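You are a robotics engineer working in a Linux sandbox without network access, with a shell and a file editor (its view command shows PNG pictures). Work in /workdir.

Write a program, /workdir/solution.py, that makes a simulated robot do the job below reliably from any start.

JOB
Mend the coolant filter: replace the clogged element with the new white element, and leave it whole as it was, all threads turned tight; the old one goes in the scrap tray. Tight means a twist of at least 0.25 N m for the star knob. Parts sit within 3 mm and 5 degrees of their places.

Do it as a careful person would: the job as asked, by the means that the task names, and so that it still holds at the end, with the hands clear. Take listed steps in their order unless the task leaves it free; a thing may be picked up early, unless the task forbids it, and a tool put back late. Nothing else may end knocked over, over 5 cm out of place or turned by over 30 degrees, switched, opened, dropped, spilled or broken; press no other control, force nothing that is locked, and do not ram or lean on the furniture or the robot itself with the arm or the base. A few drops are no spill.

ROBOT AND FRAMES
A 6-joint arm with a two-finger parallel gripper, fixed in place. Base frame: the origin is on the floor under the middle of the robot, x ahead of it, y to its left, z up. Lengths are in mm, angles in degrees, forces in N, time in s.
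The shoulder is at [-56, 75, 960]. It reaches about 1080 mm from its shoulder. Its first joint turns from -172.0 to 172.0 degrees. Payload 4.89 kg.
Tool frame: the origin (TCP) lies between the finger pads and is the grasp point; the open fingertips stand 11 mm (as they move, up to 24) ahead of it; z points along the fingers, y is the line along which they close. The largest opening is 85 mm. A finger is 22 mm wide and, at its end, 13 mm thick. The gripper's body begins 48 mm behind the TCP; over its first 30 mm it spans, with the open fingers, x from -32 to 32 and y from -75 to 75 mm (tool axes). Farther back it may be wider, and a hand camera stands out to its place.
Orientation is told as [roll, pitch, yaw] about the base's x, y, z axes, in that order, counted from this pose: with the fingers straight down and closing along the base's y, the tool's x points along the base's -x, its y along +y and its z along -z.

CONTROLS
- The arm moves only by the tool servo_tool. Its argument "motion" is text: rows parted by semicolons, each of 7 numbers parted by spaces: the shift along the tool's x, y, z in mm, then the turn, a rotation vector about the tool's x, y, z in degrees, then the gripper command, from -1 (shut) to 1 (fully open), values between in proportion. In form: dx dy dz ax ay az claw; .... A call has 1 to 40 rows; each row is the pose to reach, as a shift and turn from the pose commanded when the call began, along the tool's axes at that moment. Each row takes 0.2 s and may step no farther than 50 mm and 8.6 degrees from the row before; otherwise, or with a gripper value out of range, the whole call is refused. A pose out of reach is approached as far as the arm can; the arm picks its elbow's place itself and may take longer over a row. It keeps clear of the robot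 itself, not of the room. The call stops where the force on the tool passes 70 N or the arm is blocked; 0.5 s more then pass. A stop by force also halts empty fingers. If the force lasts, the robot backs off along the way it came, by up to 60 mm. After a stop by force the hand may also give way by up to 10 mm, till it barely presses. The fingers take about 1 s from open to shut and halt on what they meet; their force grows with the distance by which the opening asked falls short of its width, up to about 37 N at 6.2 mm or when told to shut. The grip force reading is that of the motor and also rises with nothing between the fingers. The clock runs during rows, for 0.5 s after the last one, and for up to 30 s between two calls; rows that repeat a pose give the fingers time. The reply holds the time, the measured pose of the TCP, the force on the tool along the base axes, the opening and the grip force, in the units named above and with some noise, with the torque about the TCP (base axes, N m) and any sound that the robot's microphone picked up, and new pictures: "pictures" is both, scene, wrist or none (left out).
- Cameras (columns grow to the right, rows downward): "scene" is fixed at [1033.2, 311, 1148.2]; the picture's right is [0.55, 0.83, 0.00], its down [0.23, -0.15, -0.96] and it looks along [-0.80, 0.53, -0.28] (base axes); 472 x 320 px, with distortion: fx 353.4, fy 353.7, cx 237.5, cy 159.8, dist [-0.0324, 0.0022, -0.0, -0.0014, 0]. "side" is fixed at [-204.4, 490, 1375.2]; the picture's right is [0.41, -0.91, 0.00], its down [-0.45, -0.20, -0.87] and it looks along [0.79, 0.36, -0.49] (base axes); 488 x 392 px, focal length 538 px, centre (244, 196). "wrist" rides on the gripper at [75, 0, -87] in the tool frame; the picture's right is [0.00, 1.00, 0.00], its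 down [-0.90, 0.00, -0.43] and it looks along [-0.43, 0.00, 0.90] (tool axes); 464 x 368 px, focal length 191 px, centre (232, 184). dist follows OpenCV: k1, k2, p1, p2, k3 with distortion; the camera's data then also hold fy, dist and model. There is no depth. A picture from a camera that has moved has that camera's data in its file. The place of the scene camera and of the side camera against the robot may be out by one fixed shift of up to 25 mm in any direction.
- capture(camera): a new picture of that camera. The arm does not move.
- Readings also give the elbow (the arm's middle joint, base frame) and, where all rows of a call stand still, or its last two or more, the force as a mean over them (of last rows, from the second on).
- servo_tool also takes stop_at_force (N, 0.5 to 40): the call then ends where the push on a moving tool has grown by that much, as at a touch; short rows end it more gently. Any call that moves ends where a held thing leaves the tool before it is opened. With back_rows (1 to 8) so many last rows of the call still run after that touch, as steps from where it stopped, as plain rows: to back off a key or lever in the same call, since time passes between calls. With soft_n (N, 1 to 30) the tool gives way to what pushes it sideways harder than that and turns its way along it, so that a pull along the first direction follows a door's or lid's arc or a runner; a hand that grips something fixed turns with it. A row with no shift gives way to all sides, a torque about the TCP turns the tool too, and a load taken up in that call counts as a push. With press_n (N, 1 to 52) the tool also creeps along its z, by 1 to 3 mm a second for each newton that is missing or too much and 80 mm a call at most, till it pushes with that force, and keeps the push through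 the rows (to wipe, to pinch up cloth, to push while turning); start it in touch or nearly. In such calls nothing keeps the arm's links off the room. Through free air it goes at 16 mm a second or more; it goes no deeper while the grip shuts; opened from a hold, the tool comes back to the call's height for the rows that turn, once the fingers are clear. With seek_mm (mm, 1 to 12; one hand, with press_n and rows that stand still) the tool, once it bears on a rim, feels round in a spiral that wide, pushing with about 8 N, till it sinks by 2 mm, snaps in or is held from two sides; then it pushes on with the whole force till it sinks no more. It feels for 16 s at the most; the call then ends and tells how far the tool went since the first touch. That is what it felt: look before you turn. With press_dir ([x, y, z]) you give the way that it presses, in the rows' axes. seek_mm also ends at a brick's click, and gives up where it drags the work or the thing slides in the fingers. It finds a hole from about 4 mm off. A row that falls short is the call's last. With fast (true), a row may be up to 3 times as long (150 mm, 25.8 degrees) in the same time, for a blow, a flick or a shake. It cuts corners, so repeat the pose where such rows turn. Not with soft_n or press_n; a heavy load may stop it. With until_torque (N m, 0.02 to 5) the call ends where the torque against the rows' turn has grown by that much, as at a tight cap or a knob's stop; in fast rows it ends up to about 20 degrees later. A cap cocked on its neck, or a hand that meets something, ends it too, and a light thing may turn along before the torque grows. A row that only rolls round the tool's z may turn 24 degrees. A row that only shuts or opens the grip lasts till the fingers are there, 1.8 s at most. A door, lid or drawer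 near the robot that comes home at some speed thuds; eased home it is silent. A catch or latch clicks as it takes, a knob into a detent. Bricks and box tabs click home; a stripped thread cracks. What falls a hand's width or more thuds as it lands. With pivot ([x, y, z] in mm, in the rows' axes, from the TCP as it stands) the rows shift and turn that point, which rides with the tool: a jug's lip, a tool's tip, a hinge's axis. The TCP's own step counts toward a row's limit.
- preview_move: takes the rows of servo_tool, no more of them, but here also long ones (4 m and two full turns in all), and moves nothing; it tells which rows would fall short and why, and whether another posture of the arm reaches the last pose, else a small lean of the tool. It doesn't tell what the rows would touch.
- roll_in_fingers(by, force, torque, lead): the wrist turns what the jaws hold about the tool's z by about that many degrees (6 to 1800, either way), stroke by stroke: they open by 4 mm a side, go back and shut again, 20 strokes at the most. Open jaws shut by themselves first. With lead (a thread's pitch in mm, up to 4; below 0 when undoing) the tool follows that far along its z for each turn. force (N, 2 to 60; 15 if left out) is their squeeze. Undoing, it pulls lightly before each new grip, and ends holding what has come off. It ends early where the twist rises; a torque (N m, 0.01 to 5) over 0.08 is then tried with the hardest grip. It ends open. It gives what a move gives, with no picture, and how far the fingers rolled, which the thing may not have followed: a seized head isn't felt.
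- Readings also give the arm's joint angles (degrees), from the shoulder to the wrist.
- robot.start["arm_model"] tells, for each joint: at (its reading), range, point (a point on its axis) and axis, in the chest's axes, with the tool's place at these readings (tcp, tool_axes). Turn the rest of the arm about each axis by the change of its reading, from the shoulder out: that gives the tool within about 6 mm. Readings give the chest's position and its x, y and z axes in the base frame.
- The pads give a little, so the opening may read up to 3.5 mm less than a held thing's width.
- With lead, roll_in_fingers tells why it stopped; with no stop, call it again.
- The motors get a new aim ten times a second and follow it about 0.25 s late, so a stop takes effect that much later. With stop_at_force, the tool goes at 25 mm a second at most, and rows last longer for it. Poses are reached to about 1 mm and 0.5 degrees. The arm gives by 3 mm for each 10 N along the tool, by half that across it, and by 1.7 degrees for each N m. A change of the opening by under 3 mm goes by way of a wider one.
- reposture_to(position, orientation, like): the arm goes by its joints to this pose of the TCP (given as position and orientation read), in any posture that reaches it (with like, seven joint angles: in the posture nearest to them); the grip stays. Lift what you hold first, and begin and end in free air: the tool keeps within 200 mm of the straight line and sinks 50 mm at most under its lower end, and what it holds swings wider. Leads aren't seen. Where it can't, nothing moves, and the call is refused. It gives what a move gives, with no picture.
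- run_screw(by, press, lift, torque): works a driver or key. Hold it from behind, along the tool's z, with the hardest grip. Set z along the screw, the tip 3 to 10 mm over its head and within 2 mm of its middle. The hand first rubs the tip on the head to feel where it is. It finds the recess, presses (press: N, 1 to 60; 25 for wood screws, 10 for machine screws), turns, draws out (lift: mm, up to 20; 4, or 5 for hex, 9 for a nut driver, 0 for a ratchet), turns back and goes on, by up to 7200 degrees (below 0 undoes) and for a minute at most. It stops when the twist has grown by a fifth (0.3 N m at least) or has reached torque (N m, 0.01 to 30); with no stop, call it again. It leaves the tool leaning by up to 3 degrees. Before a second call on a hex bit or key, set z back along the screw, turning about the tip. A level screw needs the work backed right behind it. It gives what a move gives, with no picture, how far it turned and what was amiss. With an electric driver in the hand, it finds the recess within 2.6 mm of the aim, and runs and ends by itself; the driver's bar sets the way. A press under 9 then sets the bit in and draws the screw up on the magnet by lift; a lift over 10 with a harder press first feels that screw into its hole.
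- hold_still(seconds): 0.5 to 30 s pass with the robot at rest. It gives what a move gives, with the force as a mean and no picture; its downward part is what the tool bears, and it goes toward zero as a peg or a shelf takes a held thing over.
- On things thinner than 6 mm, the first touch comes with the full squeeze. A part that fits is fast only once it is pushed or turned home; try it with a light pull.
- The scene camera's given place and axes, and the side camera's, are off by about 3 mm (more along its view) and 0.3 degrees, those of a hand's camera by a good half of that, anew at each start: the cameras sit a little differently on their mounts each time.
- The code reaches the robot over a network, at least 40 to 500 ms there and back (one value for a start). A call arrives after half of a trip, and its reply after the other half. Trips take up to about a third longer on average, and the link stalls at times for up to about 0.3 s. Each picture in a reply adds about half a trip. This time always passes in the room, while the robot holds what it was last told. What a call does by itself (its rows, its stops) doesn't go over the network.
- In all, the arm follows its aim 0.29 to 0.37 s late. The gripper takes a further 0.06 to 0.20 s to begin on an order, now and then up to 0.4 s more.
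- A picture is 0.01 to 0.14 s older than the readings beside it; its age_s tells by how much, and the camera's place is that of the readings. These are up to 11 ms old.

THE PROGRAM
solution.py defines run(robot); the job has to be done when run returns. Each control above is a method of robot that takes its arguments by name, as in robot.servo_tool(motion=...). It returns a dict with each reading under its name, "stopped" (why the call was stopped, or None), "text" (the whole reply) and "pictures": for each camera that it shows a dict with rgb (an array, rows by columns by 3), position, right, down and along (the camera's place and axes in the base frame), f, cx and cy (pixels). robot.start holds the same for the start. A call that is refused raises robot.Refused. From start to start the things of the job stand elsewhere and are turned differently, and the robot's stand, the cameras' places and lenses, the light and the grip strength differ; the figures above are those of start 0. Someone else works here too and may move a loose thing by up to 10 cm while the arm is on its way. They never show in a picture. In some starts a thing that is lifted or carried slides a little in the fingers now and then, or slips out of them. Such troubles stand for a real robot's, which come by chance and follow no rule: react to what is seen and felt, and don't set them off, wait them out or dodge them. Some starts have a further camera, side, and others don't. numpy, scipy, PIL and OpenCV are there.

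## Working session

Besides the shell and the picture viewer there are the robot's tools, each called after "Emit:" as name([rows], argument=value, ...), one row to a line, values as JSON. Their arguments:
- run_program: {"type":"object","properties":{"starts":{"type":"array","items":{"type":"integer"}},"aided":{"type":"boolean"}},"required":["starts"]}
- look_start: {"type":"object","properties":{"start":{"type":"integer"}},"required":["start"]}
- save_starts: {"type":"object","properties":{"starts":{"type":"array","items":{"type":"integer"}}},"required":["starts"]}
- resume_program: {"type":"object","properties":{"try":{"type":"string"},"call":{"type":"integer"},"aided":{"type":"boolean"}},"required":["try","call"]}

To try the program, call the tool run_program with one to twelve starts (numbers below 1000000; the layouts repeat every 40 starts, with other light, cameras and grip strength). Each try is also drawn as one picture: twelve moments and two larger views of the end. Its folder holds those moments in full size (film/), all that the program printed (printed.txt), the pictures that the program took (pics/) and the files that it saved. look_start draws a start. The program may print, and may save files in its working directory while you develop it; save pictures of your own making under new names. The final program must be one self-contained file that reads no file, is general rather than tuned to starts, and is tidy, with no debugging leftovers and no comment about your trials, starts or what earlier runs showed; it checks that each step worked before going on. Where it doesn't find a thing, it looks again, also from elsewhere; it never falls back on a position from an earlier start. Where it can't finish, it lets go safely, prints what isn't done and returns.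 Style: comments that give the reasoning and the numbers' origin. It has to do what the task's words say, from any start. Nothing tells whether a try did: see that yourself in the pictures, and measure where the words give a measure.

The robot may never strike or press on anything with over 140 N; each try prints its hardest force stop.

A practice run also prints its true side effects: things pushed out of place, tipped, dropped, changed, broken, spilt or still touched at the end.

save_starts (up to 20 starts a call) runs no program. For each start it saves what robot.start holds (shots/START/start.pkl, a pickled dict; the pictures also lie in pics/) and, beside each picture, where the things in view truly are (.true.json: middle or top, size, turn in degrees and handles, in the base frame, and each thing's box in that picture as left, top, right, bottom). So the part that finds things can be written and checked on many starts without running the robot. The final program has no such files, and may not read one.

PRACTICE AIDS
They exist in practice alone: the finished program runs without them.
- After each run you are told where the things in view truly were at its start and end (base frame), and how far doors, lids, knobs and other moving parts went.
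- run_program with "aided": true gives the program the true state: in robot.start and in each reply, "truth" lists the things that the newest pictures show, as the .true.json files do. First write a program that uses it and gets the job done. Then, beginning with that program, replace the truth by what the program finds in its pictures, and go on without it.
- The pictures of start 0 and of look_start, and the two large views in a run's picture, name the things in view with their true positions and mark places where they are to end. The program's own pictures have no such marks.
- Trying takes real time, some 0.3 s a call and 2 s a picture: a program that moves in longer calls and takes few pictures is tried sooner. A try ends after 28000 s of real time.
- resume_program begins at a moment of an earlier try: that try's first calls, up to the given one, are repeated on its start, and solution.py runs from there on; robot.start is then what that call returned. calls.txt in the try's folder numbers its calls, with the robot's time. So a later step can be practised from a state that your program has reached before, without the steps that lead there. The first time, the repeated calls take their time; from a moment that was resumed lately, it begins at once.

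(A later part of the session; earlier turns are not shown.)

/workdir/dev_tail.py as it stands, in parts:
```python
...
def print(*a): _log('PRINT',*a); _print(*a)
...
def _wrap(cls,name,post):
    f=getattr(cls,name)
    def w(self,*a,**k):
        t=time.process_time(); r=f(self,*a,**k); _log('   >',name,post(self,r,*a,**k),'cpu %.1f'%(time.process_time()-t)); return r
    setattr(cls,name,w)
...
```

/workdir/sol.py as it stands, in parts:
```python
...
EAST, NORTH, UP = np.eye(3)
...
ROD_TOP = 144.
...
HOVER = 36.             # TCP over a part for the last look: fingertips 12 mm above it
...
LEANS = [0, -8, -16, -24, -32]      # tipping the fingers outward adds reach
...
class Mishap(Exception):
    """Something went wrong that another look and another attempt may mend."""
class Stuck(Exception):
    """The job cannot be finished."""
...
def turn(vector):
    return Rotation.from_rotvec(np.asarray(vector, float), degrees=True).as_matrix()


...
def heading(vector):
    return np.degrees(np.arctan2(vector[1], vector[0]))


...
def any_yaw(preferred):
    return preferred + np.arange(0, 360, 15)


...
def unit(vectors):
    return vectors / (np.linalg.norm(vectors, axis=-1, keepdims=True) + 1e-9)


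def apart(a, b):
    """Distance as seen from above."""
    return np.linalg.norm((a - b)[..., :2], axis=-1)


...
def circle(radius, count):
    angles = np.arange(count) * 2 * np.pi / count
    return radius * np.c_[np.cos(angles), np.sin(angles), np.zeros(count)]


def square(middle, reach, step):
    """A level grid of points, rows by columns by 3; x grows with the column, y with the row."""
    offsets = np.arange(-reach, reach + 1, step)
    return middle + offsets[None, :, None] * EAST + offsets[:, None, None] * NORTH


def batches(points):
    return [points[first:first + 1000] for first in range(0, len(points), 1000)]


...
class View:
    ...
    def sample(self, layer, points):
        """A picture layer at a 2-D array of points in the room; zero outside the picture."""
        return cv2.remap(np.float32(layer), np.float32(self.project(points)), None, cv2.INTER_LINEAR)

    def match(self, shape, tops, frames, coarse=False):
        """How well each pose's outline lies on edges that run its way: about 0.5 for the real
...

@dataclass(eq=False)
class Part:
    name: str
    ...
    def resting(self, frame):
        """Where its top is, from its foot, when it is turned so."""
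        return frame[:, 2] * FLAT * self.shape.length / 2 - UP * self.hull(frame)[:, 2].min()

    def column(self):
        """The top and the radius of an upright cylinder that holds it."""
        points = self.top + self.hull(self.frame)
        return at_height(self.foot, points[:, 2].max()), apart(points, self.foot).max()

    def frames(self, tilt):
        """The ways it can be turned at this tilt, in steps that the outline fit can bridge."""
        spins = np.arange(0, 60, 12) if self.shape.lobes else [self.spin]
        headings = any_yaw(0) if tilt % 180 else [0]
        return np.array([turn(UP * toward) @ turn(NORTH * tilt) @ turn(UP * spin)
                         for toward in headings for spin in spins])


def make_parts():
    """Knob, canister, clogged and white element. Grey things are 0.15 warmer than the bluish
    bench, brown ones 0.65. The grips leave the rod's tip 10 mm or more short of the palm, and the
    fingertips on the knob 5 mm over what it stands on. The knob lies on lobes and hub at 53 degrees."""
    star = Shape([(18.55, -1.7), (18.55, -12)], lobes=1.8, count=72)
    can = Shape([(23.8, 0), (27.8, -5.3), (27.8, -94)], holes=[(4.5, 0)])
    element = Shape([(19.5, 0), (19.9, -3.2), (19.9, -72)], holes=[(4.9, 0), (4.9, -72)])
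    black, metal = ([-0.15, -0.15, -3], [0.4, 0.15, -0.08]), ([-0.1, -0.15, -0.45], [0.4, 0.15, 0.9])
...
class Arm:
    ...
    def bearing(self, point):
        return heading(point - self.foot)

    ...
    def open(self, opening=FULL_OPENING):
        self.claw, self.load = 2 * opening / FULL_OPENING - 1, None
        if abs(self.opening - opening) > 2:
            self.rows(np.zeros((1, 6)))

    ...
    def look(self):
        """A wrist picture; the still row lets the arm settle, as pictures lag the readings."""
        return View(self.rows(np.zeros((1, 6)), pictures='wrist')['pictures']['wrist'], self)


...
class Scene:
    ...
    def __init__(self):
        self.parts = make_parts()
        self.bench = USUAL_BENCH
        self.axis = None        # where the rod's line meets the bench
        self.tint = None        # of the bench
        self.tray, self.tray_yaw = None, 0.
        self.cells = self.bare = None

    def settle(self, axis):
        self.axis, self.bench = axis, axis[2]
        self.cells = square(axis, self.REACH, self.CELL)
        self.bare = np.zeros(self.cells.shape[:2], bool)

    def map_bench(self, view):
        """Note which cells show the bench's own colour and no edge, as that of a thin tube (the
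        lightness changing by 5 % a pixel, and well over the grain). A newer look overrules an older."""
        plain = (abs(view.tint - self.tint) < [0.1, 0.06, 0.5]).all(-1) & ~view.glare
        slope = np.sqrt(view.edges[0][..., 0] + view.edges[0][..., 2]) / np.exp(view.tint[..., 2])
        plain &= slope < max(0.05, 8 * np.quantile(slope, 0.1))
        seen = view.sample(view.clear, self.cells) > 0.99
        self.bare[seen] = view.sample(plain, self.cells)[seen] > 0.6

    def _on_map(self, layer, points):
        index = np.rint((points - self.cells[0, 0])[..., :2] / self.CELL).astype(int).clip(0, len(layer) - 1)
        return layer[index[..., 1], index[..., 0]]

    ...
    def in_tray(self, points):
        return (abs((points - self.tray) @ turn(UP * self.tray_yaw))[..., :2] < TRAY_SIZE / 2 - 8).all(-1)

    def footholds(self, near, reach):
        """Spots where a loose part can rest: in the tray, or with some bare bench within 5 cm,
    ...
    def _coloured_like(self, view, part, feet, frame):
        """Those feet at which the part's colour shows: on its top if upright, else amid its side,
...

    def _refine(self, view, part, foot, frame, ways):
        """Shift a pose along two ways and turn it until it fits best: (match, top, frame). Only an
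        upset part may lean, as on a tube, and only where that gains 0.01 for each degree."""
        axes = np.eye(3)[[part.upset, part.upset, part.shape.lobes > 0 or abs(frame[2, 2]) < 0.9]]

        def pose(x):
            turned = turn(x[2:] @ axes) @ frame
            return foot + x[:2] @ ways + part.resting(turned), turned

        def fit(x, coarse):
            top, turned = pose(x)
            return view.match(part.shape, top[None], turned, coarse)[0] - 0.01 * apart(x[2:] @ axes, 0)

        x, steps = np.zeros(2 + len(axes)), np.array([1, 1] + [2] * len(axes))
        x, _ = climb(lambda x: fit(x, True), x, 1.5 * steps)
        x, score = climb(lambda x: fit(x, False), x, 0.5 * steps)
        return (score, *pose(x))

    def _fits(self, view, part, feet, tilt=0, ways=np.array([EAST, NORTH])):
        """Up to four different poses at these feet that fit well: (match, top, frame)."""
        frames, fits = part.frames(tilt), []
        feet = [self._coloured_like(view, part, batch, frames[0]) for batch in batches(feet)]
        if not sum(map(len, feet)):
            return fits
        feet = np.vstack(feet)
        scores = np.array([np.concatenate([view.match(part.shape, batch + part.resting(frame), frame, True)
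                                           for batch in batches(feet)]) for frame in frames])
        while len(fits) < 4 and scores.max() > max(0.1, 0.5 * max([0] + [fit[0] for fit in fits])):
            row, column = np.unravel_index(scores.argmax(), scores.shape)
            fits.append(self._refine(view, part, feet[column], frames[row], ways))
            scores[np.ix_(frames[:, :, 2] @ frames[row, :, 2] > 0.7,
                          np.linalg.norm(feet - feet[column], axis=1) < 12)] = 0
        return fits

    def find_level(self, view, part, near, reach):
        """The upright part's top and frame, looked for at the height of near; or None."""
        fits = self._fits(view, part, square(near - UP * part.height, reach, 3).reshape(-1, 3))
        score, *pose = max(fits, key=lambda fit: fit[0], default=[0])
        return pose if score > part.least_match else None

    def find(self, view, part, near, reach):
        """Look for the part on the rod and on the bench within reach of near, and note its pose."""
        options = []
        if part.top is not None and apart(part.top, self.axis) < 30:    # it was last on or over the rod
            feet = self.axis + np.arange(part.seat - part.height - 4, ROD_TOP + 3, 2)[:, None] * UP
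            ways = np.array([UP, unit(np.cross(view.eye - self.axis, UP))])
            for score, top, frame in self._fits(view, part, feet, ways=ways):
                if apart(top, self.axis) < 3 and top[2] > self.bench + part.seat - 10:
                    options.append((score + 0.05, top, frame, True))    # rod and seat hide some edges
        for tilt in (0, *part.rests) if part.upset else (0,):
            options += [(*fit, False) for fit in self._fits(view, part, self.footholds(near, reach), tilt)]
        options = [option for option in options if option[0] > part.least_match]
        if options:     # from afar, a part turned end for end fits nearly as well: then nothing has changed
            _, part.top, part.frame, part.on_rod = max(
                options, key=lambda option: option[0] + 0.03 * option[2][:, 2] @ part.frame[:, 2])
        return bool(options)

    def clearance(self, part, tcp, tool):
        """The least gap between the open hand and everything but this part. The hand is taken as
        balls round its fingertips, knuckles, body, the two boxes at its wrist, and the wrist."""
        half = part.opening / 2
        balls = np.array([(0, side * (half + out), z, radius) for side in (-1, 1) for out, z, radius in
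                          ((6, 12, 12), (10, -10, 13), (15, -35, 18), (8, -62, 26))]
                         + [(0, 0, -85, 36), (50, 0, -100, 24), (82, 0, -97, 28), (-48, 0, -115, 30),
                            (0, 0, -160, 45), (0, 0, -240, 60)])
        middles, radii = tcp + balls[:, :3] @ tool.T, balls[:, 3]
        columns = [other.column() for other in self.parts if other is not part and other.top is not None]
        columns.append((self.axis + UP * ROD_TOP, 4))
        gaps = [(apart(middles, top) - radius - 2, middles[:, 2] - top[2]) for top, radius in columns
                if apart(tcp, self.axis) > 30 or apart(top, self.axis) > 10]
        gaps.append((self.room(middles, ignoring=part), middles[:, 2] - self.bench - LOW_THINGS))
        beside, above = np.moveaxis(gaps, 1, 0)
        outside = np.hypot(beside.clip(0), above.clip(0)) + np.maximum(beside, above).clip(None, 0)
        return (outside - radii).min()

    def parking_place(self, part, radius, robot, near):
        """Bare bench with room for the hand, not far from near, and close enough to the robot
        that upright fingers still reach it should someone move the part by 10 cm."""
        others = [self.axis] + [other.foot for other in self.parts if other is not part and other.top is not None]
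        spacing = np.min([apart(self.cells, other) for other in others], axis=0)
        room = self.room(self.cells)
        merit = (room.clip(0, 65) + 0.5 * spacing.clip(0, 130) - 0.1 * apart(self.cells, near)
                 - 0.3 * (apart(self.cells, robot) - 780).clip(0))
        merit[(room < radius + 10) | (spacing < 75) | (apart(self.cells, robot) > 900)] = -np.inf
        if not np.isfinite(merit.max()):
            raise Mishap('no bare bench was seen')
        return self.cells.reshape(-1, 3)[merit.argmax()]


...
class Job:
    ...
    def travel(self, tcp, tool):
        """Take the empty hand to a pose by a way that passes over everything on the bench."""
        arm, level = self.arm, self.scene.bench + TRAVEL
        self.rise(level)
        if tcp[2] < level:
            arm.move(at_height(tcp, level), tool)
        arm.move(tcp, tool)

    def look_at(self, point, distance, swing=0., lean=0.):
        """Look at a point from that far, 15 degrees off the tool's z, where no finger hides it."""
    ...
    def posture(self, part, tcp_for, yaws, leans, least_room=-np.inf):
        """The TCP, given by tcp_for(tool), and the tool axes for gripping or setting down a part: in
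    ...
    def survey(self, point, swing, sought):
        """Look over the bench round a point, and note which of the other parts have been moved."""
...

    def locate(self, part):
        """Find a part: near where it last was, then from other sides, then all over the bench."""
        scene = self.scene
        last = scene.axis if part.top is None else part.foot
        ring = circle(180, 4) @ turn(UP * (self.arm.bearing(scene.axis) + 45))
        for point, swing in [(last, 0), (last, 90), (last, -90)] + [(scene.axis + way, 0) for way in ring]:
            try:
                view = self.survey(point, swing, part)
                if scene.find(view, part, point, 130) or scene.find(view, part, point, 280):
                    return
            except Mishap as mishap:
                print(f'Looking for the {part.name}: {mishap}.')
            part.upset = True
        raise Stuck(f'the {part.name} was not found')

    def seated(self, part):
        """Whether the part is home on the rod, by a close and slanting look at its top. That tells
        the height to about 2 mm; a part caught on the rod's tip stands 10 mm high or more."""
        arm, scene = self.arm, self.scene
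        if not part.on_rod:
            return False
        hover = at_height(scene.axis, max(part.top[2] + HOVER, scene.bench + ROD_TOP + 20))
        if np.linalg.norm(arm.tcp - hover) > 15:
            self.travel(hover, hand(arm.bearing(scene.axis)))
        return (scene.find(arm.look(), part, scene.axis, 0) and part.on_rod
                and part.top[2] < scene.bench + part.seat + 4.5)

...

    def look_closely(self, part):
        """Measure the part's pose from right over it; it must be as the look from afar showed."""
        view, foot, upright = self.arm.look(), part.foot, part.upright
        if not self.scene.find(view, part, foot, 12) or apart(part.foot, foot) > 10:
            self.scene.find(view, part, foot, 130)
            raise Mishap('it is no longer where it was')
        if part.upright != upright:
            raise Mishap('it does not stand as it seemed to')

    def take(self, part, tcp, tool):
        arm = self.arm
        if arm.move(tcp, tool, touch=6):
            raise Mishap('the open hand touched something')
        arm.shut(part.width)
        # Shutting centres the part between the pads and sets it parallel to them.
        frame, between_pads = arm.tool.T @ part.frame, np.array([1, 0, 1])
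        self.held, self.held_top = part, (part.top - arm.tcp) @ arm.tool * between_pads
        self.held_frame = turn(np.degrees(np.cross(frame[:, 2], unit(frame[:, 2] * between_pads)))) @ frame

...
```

```bash
cd /workdir && sed -n 800,1113p sol.py; cat dev_tail.py
```

```text
        bearing, spin = arm.bearing(part.top), part.spin

        def serves(lean):
            return all(arm.reaches(at_height(goal, self.carrying_height(part)), hand(arm.bearing(goal), lean))
                       for goal in goals)

        yaws, leans = any_yaw(bearing), list(filter(serves, LEANS)) or LEANS[-1:]
        if part is self.knob and part.on_rod:   # across two flats, with room to turn it loose
            yaws, leans = [bearing - STROKE / 2 + wrap(spin - bearing + STROKE / 2, 60)], [0]
        elif part is self.knob:
            yaws = bearing + wrap(spin - bearing, 60) + np.arange(0, 360, 60)
        _, tool = self.posture(part, lambda tool: part.top - UP * part.depth, yaws, leans)
        arm.open(part.opening)
        self.travel(part.top + UP * HOVER, tool)
        self.look_closely(part)
        if part.on_rod:
            part.top, part.frame = at_height(scene.axis, part.top[2]), turn(UP * part.spin)
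        self.take(part, part.top - UP * part.depth, turn(UP * wrap(part.spin - spin, 60)) @ tool)
        part.upset = False

    def grip_fallen(self, part):
        """Grip a fallen part by its middle. The hand leans in from the side of the part's top, so
        that leaning as far the other way turns it by a right angle. Where there is no room for
        that, it comes from above, to lay the part somewhere better."""
        arm, scene = self.arm, self.scene
        over = part.foot + UP * 100
        arm.open(part.opening)
        self.travel(*self.posture(part, lambda tool: over, any_yaw(arm.bearing(over)), LEANS))
        self.look_closely(part)
        middle = part.top - part.frame[:, 2] * part.shape.length / 2

        def tcp_for(tool):      # the fingertips stand 22 mm ahead; their lower corner stays 4 mm up
            tcp = middle - 11 * tool[:, 2]
            corner = tcp[2] + 22 * tool[2, 2] - 11 * abs(tool[2, 0])
            return tcp + UP * max(part.foot[2] + 4 - corner, 0)

        # Upside down, any side will do that puts the pads on two of the knob's tips.
        yaws = [heading(part.frame[:, 2])] if part.tilt < 135 else part.spin + np.arange(30, 390, 60)
        try:
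            tcp, tool = self.posture(part, tcp_for, yaws, [min(part.tilt / 2, MOST_LEAN)], least_room=0)
        except Mishap:
            tcp, tool = self.posture(part, tcp_for, [*yaws, yaws[0] + 180], LEANS)
        self.travel(tcp + UP * 50, tool)
        self.take(part, tcp, tool)

    def follow(self):
        """Note where the held part now is."""
        self.held.top = self.arm.tcp + self.arm.tool @ self.held_top
        self.held.frame = self.arm.tool @ self.held_frame

    def check_hold(self):
        """Measure how far the part has slid in the fingers, which it does under its own weight."""
        part, view = self.held, self.arm.look()
        self.follow()
        slides = np.arange(-20, 40, 0.5)
        scores = view.match(part.shape, part.top - slides[:, None] * UP, part.frame)
        slide = slides[scores.argmax()]
        if abs(slide) > 2.5 and scores.max() > 0.3:     # less is within what the fit can tell
            part.top = part.top - slide * UP
            self.held_top = (part.top - view.tcp) @ view.tool
        view.hide(part.shape, part.top, part.frame)
        return view

    def held_lean(self):
        """The lean of the hand at which the held part is upright."""
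        x, _, z = self.held_frame[:, 2]
        return np.degrees(np.arctan2(x, -z))

    def place_top(self, top, tool=None, **options):
        """Move the held part's top to a point."""
        tool = self.arm.tool if tool is None else tool
        try:
            return self.arm.move(top - tool @ self.held_top, tool, **options)
        finally:
            self.follow()

    def lift(self):
        """Raise the held part to carrying height, and further if it has slid on the way."""
        level = self.scene.bench + CARRY + self.held.height
        for _ in range(2):
            self.rise(level - (self.arm.tool @ self.held_top)[2])
            self.check_hold()
            if self.held.top[2] > level - 8:
                return

    def carry(self, foot, yaws, lean):
        """Bring the held part over the spot where it is to rest, and look down."""
        part = self.held

        def top_for(tool):
            return foot + part.resting(tool @ self.held_frame)

        _, tool = self.posture(part, lambda tool: top_for(tool) - tool @ self.held_top, yaws, [lean])
        self.place_top(at_height(top_for(tool), self.scene.bench + CARRY + part.height), tool)
        return self.check_hold()

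    def release(self):
        part, self.held = self.held, None
        self.arm.open(part.opening)
        self.rise(max(part.top[2] + HOVER, self.arm.tcp[2] + 20))

    def set_down(self, foot):
        """Lower the held part onto a point until it is felt to stand, and let go."""
        part = self.held
        top = foot + part.resting(part.frame)
        if not self.place_top(top - UP * 8, touch=4):
            raise Mishap('nothing was felt under it')
        self.check_hold()
        if part.top[2] > top[2] + 9:
            raise Mishap('something is in its way')
        part.on_rod = False
        self.release()

    # ---- what is done with a held part

    def park(self):
        """Set the held part on bare bench: upright, or as near to that as the hand can lean."""
        arm, scene, part, square_on = self.arm, self.scene, self.held, self.held_lean()
        tilt = next((tilt for tilt in (0, *part.rests) if abs(square_on) - tilt < MOST_LEAN + 5), part.rests[-1])
        radius = max(part.width, part.height if tilt % 180 else 0) / 2
        foot = scene.axis
        for _ in range(2):      # twice if something has been put there meanwhile
            foot = scene.parking_place(part, radius, arm.foot, foot)
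            # A part that is laid down lies across the arm, so the hand can lean in from either end.
            yaws = arm.bearing(foot) + (np.array([90, -90, 70, -70, 110, -110]) if tilt else any_yaw(0))
            scene.map_bench(self.carry(foot, yaws, square_on - np.sign(square_on) * tilt))
            if scene.room(foot) > radius + 5:
                break
        self.place_top(foot + part.resting(part.frame) + UP * 60, step=25)
        self.set_down(foot)

    def scrap(self):
        scene, part = self.scene, self.held
        for _ in range(3):
            aim = scene.tray
            scene.find_tray(self.carry(aim, any_yaw(self.arm.bearing(aim)), self.held_lean()), aim)
            if apart(scene.tray, aim) < 25:     # the element has 35 mm to spare on each side
                self.place_top(aim + UP * (part.height + TRAY_RIM + 30), step=25)
                if scene.find_tray(self.check_hold(), aim) and apart(scene.tray, aim) < 25:
                    return self.set_down(aim + UP * TRAY_FLOOR)
                self.lift()
        raise Mishap('the tray was not under it')

    def thread_on_rod(self, stop):
        """Lower the held part over the rod until its top is at the height stop, feeling for the
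        hole where it bears on the rod's tip or on the seat's rim."""
        scene, part = self.scene, self.held
        self.place_top(scene.axis + UP * (ROD_TOP + part.height + 8), step=15, touch=6)
        line = scene.axis
        for _ in range(4):
            self.place_top(at_height(line, scene.bench + stop - 5), touch=6)
            self.check_hold()
            part.on_rod = True
            if part.top[2] < scene.bench + stop + 2:
                return
            self.arm.seek()
            self.follow()
            line = part.top
            if part.top[2] < scene.bench + stop + 5:    # pressed home; a part on the tip is 10 higher
                return
        raise Mishap('it does not go down over the rod')

    def fit(self):
        """Put the held part on the rod, the canister facing as it did."""
        arm, axis, part = self.arm, self.scene.axis, self.held
        yaw = yaw_of(arm.tool) - part.spin if part is self.canister else arm.bearing(axis)
        self.carry(axis + UP * (part.seat - part.height), any_yaw(yaw), self.held_lean())
        self.thread_on_rod(part.seat)
        self.release()

    # ---- the knob's thread

    def regrip_knob(self, sense, z):
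        """Swing the open hand back for another stroke (sense +1 tightens, -1 loosens)."""
        arm, axis = self.arm, self.scene.axis
        arm.open(self.knob.opening)
        swing = wrap(yaw_of(arm.tool) - arm.bearing(axis))
        arm.roll(60 * round((swing - sense * STROKE / 2) / 60))
        if np.linalg.norm(arm.tcp - at_height(axis, z)) > 1.8:     # more than the arm's own play
            arm.move(at_height(axis, z), hand(yaw_of(arm.tool)))
        arm.shut(self.knob.width)

    def knob_is_loose(self):
        """Pull lightly. The arm gives 1.5 mm under the 5 N, so only a far longer rise counts."""
        start = self.arm.tcp[2]
        pull = [(0, 0, -rise, 0, 0, 0) for rise in np.arange(1.5, 9.1, 1.5)]
        return not self.arm.rows(pull, stop_at_force=5)['stopped'] and self.arm.tcp[2] > start + 6

    def unscrew(self):
        arm, self.tight = self.arm, False
        z = self.knob.top[2] - self.knob.depth
        for _ in range(16):     # 13 mm of thread, more than the rod stands out of the canister
            arm.roll(-STROKE, PITCH)
            if self.knob_is_loose():
                # Turning about the rod has also centred the knob along the pads.
                self.held_top = (at_height(self.scene.axis, arm.tcp[2] + self.knob.depth) - arm.tcp) @ arm.tool
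                return
            z += PITCH * STROKE / 360
            self.regrip_knob(-1, z)
        self.release()
        raise Stuck('the knob does not come off')

    def screw_on(self):
        arm, scene, knob = self.arm, self.scene, self.knob
        if abs(self.held_lean()) > 3:
            raise Mishap('it is not square in the fingers')
        self.carry(scene.axis + UP * ROD_TOP, [arm.bearing(scene.axis) + STROKE / 2], 0)
        self.thread_on_rod(knob.seat + 7)   # where its thread begins to bear
        z, stops = knob.top[2] - knob.depth, 0
        arm.roll(STROKE, PITCH, until_torque=0.3, press_n=4)    # the push helps the thread to catch
        if self.knob_is_loose():
            raise Mishap('its thread did not catch')
        self.held = None
        for _ in range(16):
            z = max(z - PITCH * STROKE / 360, scene.bench + knob.seat - knob.depth)
            self.regrip_knob(1, z)
            # The stop comes late by about 0.15 N m, so the knob ends near 0.45 N m.
            stops += arm.roll(STROKE, PITCH, until_torque=0.3)
            self.tight = stops > 0 and arm.twist > TIGHT
            if self.tight or stops > 2:
                break
        self.held, knob.top = knob, at_height(scene.axis, z + knob.depth)
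        self.release()

    # ---- the steps

    def recover(self):
        """After a mishap: park what is still held, or else open the hand and draw it away."""
        arm = self.arm
        if self.held and arm.load:
            try:
                self.lift()
                return self.park()
            except Mishap as mishap:
                print(f'Setting the {self.held.name} aside: {mishap}.')
            if arm.load:
                self.place_top(at_height(self.held.top, self.scene.bench + self.held.height - 8), touch=4)
                self.release()
        self.held = None
        if arm.claw < 0:
            arm.open(max(arm.opening + 12, self.knob.opening) if arm.opening < 70 else FULL_OPENING)
        self.rise(self.scene.bench + TRAVEL)

    def bring(self, part, put, arrived, goals):
        """Handle a part until a look shows that it has arrived."""
        for _ in range(ATTEMPTS):
            try:
                self.locate(part)
                if arrived(part):
                    return
                if not part.upright:
                    self.grip_fallen(part)
                    self.lift()
                    self.park()
                    continue
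                self.grip(part, goals())
                if part is self.knob and part.on_rod:
                    self.unscrew()
                self.lift()
                put()
                if self.scene.find(self.arm.look(), part, part.foot, 12) and arrived(part):
                    return
            except Mishap as mishap:
                print(f'The {part.name}: {mishap}; looking again.')
                part.upset = True
                self.recover()
        raise Stuck(f'{ATTEMPTS} attempts with the {part.name} failed')

    def steps(self):
        scene = self.scene

        def aside(part):
            return not part.on_rod

        def scrapped(part):
            return not part.on_rod and scene.in_tray(part.foot)

        def fastened(part):
            return self.tight and self.seated(part)

        def filter_only():
            return [scene.axis]

        def tray_and_beyond():      # the tray is loose, so it may get farther away
            return [scene.tray + 50 * unit((scene.tray - self.arm.foot) * FLAT)]

        def scrap_clogged():
            self.bring(self.clogged, self.scrap, scrapped, tray_and_beyond)

        return [('find the filter', self.find_filter),
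                ('find the white element', lambda: self.locate(self.white)),
                ('take off the knob', lambda: self.bring(self.knob, self.park, aside, list)),
                ('take off the canister', lambda: self.bring(self.canister, self.park, aside, list)),
                ('scrap the clogged element', scrap_clogged),
                ('fit the white element', lambda: self.bring(self.white, self.fit, self.seated, filter_only)),
                ('fit the canister', lambda: self.bring(self.canister, self.fit, self.seated, filter_only)),
                ('tighten the knob', lambda: self.bring(self.knob, self.screw_on, fastened, filter_only)),
                ('check that the clogged element is still in the tray', scrap_clogged)]


def run(robot):
    job = Job(robot)
    steps = job.steps()
    try:
        while steps:
            steps[0][1]()
            steps.pop(0)
        print('The filter is mended.')
    except (Stuck, Mishap, robot.Refused) as reason:
        print(f'Stopped, as {reason}. Not done: {", ".join(name for name, _ in steps)}.')
    try:
        job.recover()
    except (Mishap, robot.Refused) as reason:
        print(f'The hand could not be drawn away: {reason}.')


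# ======== development wrapper
import pickle, time, traceback
def _log(*a):
    with open('log.txt','a') as f: f.write(' '.join(map(str,a))+'\n')
_print=print
def print(*a): _log('PRINT',*a); _print(*a)
np.set_printoptions(suppress=True,precision=1,linewidth=200)
class _Proxy:
    def __init__(s,r): s.r=r; s.start=r.start; s.Refused=r.Refused; s.n=0; s.k=0; s.job=None; pickle.dump(r.start,open('start.pkl','wb'))
    def __getattr__(s,name):
        def call(**kw):
            st=[f.name for f in traceback.extract_stack()[:-1] if f.name not in ('run','<lambda>','<module>','rows','w','bring','_run')]
            st=st[-3:]
            r=getattr(s.r,name)(**kw); s.n+=1
            extra=[l for l in r['text'].split('\n') if not l.startswith(('chest','elbow','joint','time','position','orient','contact_f','moment','grip_w','finger_f','mean f','taken'))]
            _log(s.n,'/'.join(st),r.get('time'),r.get('position'),r.get('orientation'),'F',r.get('mean force',r.get('contact_force')),'Mz',r.get('moment',[0,0,0])[2],'w',r.get('grip_width'),str([e[:60] for e in extra]) if extra else '')
            if r.get('pictures'):
                d={k:v for k,v in r.items()}; d['state']={k:v for k,v in r.items() if k not in ('pictures','truth')}; j=s.job
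                d['job']=dict(mount=j.arm.mount,axis=j.scene.axis,tint=j.scene.tint,tray=j.scene.tray,held=j.held and j.held.name,held_top=j.held_top,held_frame=j.held_frame)
                pickle.dump(d,open(f'{s.n:03d}_{st[-2] if len(st)>1 else ""}.pkl','wb'))
                if 'truth' in r: _log('   TRUTH',[(t['name'][:8],t.get('centre'),t.get('tilt')) for t in r['truth'] if t['name'] in ('star knob','filter canister','white element','clogged element','scrap tray')])
            return r
        return call
def _wrap(cls,name,post):
    f=getattr(cls,name)
    def w(self,*a,**k):
        t=time.process_time(); r=f(self,*a,**k); _log('   >',name,post(self,r,*a,**k),'cpu %.1f'%(time.process_time()-t)); return r
    setattr(cls,name,w)
_wrap(Scene,'find',lambda s,r,v,p,n,re:(p.name,r,re,p.top,'tilt',round(p.tilt),round(heading(p.frame[:,2])) if p.tilt>1 else '','spin',round(p.spin),p.on_rod,round(float(v.match(p.shape,p.top[None],p.frame)[0]),2) if r else None))
_wrap(Scene,'find_tray',lambda s,r,*a,**k:(r,s.tray,s.tray_yaw))
_wrap(Scene,'parking_place',lambda s,r,*a,**k:(r,s.room(r)))
_wrap(Job,'measure_filter',lambda s,r,*a:(s.scene.axis,s.arm.mount,s.scene.tint*100))
_wrap(Job,'check_hold',lambda s,r:(s.held.name,s.held_top,round(s.held_lean(),1),s.held.top))
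_wrap(Job,'knob_is_loose',lambda s,r:r)
_wrap(Job,'posture',lambda s,r,p,*a,**k:(p.name,round(wrap(yaw_of(r[1])-s.arm.bearing(r[0]))),round(np.degrees(np.arctan2(r[1][2,0],-r[1][2,2]))),'room',round(s.scene.clearance(p,*r),1)))
_init=Job.__init__
def _i(self,robot): _init(self,robot); robot.job=self
Job.__init__=_i
_run=run
def run(robot):
    try: _run(_Proxy(robot))
    except Exception: _log(traceback.format_exc()); raise
```

```bash
cd /workdir && cp sol.py sol_v2.py && python - <<'EOF'
s=open('sol.py').read()
def rep(a,b,n=1):
    global s
    assert s.count(a)==n,(s.count(a),a)
    s=s.replace(a,b)

rep("""        self.cells = self.bare = None
""","""        self.cells = self.bare = self.ever_bare = None
""")
rep("""        self.bare = np.zeros(self.cells.shape[:2], bool)

    def map_bench(self, view):
        \"\"\"Note which cells show the bench's own colour and no edge, as that of a thin tube (the
        lightness changing by 5 % a pixel, and well over the grain). A newer look overrules an older.\"\"\"
        plain = (abs(view.tint - self.tint) < [0.1, 0.06, 0.5]).all(-1) & ~view.glare
        slope = np.sqrt(view.edges[0][..., 0] + view.edges[0][..., 2]) / np.exp(view.tint[..., 2])
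        plain &= slope < max(0.05, 8 * np.quantile(slope, 0.1))
        seen = view.sample(view.clear, self.cells) > 0.99
        self.bare[seen] = view.sample(plain, self.cells)[seen] > 0.6
""","""        self.bare, self.ever_bare = np.zeros((2, *self.cells.shape[:2]), bool)

    def _bare_in(self, view):
        \"\"\"Which cells show the bench's own colour and no edge, as that of a thin tube (the
        lightness changing by 5 % a pixel, and well over the grain).\"\"\"
        plain = (abs(view.tint - self.tint) < [0.1, 0.06, 0.5]).all(-1) & ~view.glare
        slope = np.sqrt(view.edges[0][..., 0] + view.edges[0][..., 2]) / np.exp(view.tint[..., 2])
        plain &= slope < max(0.05, 8 * np.quantile(slope, 0.1))
        return view.sample(plain * view.clear, self.cells) > 0.6

    def map_bench(self, view):
        \"\"\"Add a look to the map; it overrules older ones.\"\"\"
        seen = view.sample(view.clear, self.cells) > 0.99
        self.bare[seen] = self._bare_in(view)[seen]
        self.ever_bare |= self.bare
""")
rep("""    def _refine(self, view, part, foot, frame, ways):""","""    def _refine(self, views, part, foot, frame, ways):""")
rep("""            return view.match(part.shape, top[None], turned, coarse)[0] - 0.01 * apart(x[2:] @ axes, 0)
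""","""            return joint_match(views, part.shape, top[None], turned, coarse)[0] - 0.01 * apart(x[2:] @ axes, 0)
""")
rep("""    def _fits(self, view, part, feet, tilt=0""","""    def _fits(self, views, part, feet, tilt=0""")
rep("""        feet = [self._coloured_like(view, part, batch, frames[0]) for batch in batches(feet)]""",
"""        feet = [self._coloured_like(views[0], part, batch, frames[0]) for batch in batches(feet)]""")
rep("""        scores = np.array([np.concatenate([view.match(part.shape, batch + part.resting(frame), frame, True)
""","""        scores = np.array([np.concatenate([joint_match(views, part.shape, batch + part.resting(frame), frame, True)
""")
rep("""            fits.append(self._refine(view, part, feet[column], frames[row], ways))""","""            fits.append(self._refine(views, part, feet[column], frames[row], ways))""")
rep("""        fits = self._fits(view, part, square(near""","""        fits = self._fits([view], part, square(near""")
a=s.index("    def find(self, view, part, near, reach):"); b=s.index("    def clearance(")
s=s[:a]+'''    def find(self, view, part, near, reach):
        """Look for the part on the rod, and upright on the bench within reach of near; note its pose."""
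        options = [(*fit, False) for fit in self._fits([view], part, self.footholds(near, reach))]
        if part.top is not None and apart(part.top, self.axis) < 30:    # it was last on or over the rod
            feet = self.axis + np.arange(part.seat - part.height - 4, ROD_TOP + 3, 2)[:, None] * UP
            ways = np.array([UP, unit(np.cross(view.eye - self.axis, UP))])
            for score, top, frame in self._fits([view], part, feet, ways=ways):
                if apart(top, self.axis) < 3 and top[2] > self.bench + part.seat - 10:
                    options.append((score + 0.05, top, frame, True))    # rod and seat hide some edges
        return part.adopt(options, part.least_match)

    def find_anyhow(self, views, part, near, reach):
        """Look for the part in every way that it can rest, and note its pose. So many poses fit
        clutter too, so several views must agree, and only where something new covers the bench."""
        feet = self.footholds(near, reach)
        was_free = self._on_map(self.ever_bare, feet) | (apart(feet, near) < 30)
        covered = ~self._on_map(np.any([self._bare_in(view) for view in views], axis=0), feet)
        feet = feet[was_free & covered | self.in_tray(feet)]
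        for top, radius in self.columns(part):
            feet = feet[apart(feet, top) > radius + 10]
        options = [(*fit, False) for tilt in (0, *part.rests) for fit in self._fits(views, part, feet, tilt)]
        return part.adopt(options, part.least_match - 0.1)     # one of the views may be blocked

    def columns(self, but):
        return [part.column() for part in self.parts if part is not but and part.top is not None]

'''+s[b:]
rep("""        columns = [other.column() for other in self.parts if other is not part and other.top is not None]
        columns.append((self.axis + UP * ROD_TOP, 4))
        gaps = [(apart(middles, top) - radius - 2, middles[:, 2] - top[2]) for top, radius in columns
                if apart(tcp, self.axis) > 30 or apart(top, self.axis) > 10]
""","""        gaps = [(apart(middles, top) - radius - 2, middles[:, 2] - top[2])
                for top, radius in self.columns(part) + [(self.axis + UP * ROD_TOP, 4)]
                if apart(tcp, self.axis) > 30 or apart(top, self.axis) > 10]
""")
rep("""        others = [self.axis] + [other.foot for other in self.parts if other is not part and other.top is not None]
""","""        others = [self.axis] + [top for top, _ in self.columns(part)]
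""")
rep("""@dataclass(eq=False)
class Part:""","""def joint_match(views, *poses):
    return np.mean([view.match(*poses) for view in views], axis=0)


@dataclass(eq=False)
class Part:""")
rep("""                         for toward in headings for spin in spins])

""","""                         for toward in headings for spin in spins])

    def adopt(self, options, least):
        \"\"\"Take the best of these (match, top, frame, on_rod) as its pose, if that is good enough.\"\"\"
        match, *pose = max(options, key=lambda option: option[0], default=[0])
        if match > least:
            self.top, self.frame, self.on_rod = pose
        return match > least

""")
a=s.index("    def locate(self, part):"); b=s.index("    def seated(")
s=s[:a]+'''    def examine(self, part):
        """Tell from three sides how a part lies that may have fallen."""
        foot = part.foot
        views = [self.look_at(foot, 310, swing, lean=-10) for swing in (0, 120, -120)]
        return self.scene.find_anyhow(views, part, foot, 21)

    def locate(self, part):
        """Find a part: near where it last was, then from other sides, then all over the bench."""
        scene, views = self.scene, []
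        last = scene.axis if part.top is None else part.foot
        ring = circle(180, 4) @ turn(UP * (self.arm.bearing(scene.axis) + 45))
        for point, swing in [(last, 0), (last, 90), (last, -90)] + [(scene.axis + way, 0) for way in ring]:
            try:
                views.insert(0, self.survey(point, swing, part))
                found = (scene.find(views[0], part, point, 130) or scene.find(views[0], part, point, 280)
                         or len(views) > 2 and scene.find_anyhow(views[:3], part, point, 280))
                if found and (part.on_rod or not part.upset or self.examine(part)):
                    return
            except Mishap as mishap:
                print(f'Looking for the {part.name}: {mishap}.')
            part.upset = True
        raise Stuck(f'the {part.name} was not found')

'''+s[b:]
a=s.index("    def look_closely(self, part):"); b=s.index("    def take(")
s=s[:a]+s[b:]
rep("""        self.travel(part.top + UP * HOVER, tool)
        self.look_closely(part)
""","""        self.travel(part.top + UP * HOVER, tool)
        view, foot = arm.look(), part.foot
        if not scene.find(view, part, foot, 12) or apart(part.foot, foot) > 10:
            scene.find(view, part, foot, 130)
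            raise Mishap('it is no longer where it was')
""")
rep("""        arm, scene = self.arm, self.scene
        over = part.foot + UP * 100
        arm.open(part.opening)
        self.travel(*self.posture(part, lambda tool: over, any_yaw(arm.bearing(over)), LEANS))
        self.look_closely(part)
        middle =""","""        middle =""")
rep("""        self.travel(tcp + UP * 50, tool)
        self.take""","""        self.arm.open(part.opening)
        self.travel(tcp + UP * 50, tool)
        self.take""")
open('sol.py','w').write(s)

d=open('dev_tail.py').read()
d=d.replace("_wrap(Scene,'find_tray'","""_wrap(Scene,'find_anyhow',lambda s,r,vs,p,n,re:(p.name,r,re,p.top,'foot',p.foot,'tilt',round(p.tilt),round(heading(p.frame[:,2])) if p.tilt>1 else '','spin',round(p.spin),[round(float(v.match(p.shape,p.top[None],p.frame)[0]),2) for v in vs] if r else None))
_wrap(Scene,'find_tray'""")
open('dev_tail.py','w').write(d)
EOF
cat sol.py dev_tail.py > solution.py && python -c "import solution" && cat exp_drop.py && cat lg.py && cat ov.py
```

```text
# ======== experiment: tip parts over, and photograph them
def _steps(self):
    arm,scene=self.arm,self.scene
    rng=np.random.default_rng(int(abs(self.robot.start['pictures']['wrist']['rgb'].astype(int).sum()))%100000)
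    NM={'canister':'filter canister'}
    def truth(part):
        r=self.robot.servo_tool(motion=f'0 0 0 0 0 0 {arm.claw}',pictures='wrist')
        T=[t for t in r['truth'] if t['name']==NM.get(part.name,part.name)]
        return T[0] if T else None
    def tip(part):
        self.locate(part); self.grip(part,[])
        if part is self.knob: self.unscrew()
        self.lift()
        foot=scene.parking_place(part,arm.foot,scene.axis)
        self.carry(foot)
        for _ in range(30):
            tool=hand(arm.bearing(foot)+rng.uniform(-100,100),-rng.uniform(35,55))
            z=scene.bench+(rng.uniform(60,170) if part is self.knob else part.height+rng.uniform(15,40))
            if arm.reaches(at_height(foot,z),tool) and arm.reaches(at_height(foot,arm.tcp[2]),tool): break
        arm.move(at_height(foot,arm.tcp[2]),tool); arm.move(at_height(foot,z),tool)
        arm.open(85); self.held=None; part.top=None; part.on_rod=False
        self.rise(scene.bench+TRAVEL+30)
        self.robot.hold_still(seconds=2)
        scene.map_bench(self.look_at(foot,440))
        t=truth(part); print(part.name,'dropped at',foot.round(),'->',t)
        if t and t['centre'][2]>730:
            c=np.array(t['centre'],float)
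            try:
                self.look_at(c,250,rng.uniform(-60,60))
                self.travel(c+UP*70,hand(arm.bearing(c)+rng.uniform(-60,60))); arm.look()
            except Mishap as m: print(m)
    return [('find',self.find_filter),('w',lambda:self.locate(self.white))]+[(p.name,lambda p=p:tip(p)) for p in scene.parts]
Job.steps=_steps
import sys,re
# lg.py RUN FROM TO [truthname]
L=open(f'runs/{sys.argv[1]}/log.txt').read().split('\n'); a,b=int(sys.argv[2]),int(sys.argv[3]); want=sys.argv[4] if len(sys.argv)>4 else ''
n=0
for l in L:
    m=re.match(r'(\d+) ',l)
    if m: n=int(m.group(1))
    if not a<=n<=b or 'find_tray' in l: continue
    if 'TRUTH' in l:
        l='   T '+' '.join(x for x in re.findall(r"\('[^)]*\)",l) if want in x)
    elif '> find' in l and want and want.split()[0][:4] not in l and not (want=='filter' and 'canister' in l): continue
    l=l.replace('np.float64','').replace('array','').replace('_run_code/','').replace('_run_module_as_main/','')
    l=re.sub(r' cpu \S+','',l); l=re.sub(r'Mz \S+ ','',l) if 'screw' not in l else l
    print(l[:210])
import pickle, sys, numpy as np, cv2
import sol
from sol import *
class A: pass
def view_of(f):
    d=pickle.load(open(f,'rb')); a=A(); s=d['state']
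    a.tcp=np.array(s['position'],float); a.tool=Rotation.from_euler('xyz',s['orientation'],degrees=True).as_matrix()@hand(0); a.opening=s['grip_width']; a.mount=d['job']['mount']
    return View(d['pictures']['wrist'],a), d
def draw(v,shape,top,frame,scale=4,crop=None,col=(255,0,0)):
    im=cv2.resize(np.uint8(v.rgb),None,fx=scale,fy=scale,interpolation=cv2.INTER_CUBIC)
    pts,tg,sh=shape.outline(((v.eye-top)@frame)[None])
    px=v.project(top+pts[0][sh[0]]@frame.T)
    for p in px: cv2.circle(im,tuple(int(round(x)) for x in (p+.5)*scale-.5),2,col,-1)
    c=((v.project(top[None])[0]+.5)*scale).astype(int)
    return im,c
if __name__=='__main__':
    ims=[]
    for f in ['runs/014_start0/144_seated.pkl','runs/014_start0/138__run_code.pkl']:
        v,d=view_of(f); p=make_parts()[3]
        top=d['job']['axis']+UP*118; print(top, v.tcp, [ (t['name'],t['centre']) for t in d['truth'] if 'white' in t['name']])
        im,c=draw(v,p.shape,top,np.eye(3))
        ims.append(cv2.getRectSubPix(im,(600,700),(float(c[0]),float(c[1]+100))))
    cv2.imwrite('v/m.png',np.hstack(ims)[...,::-1])
```

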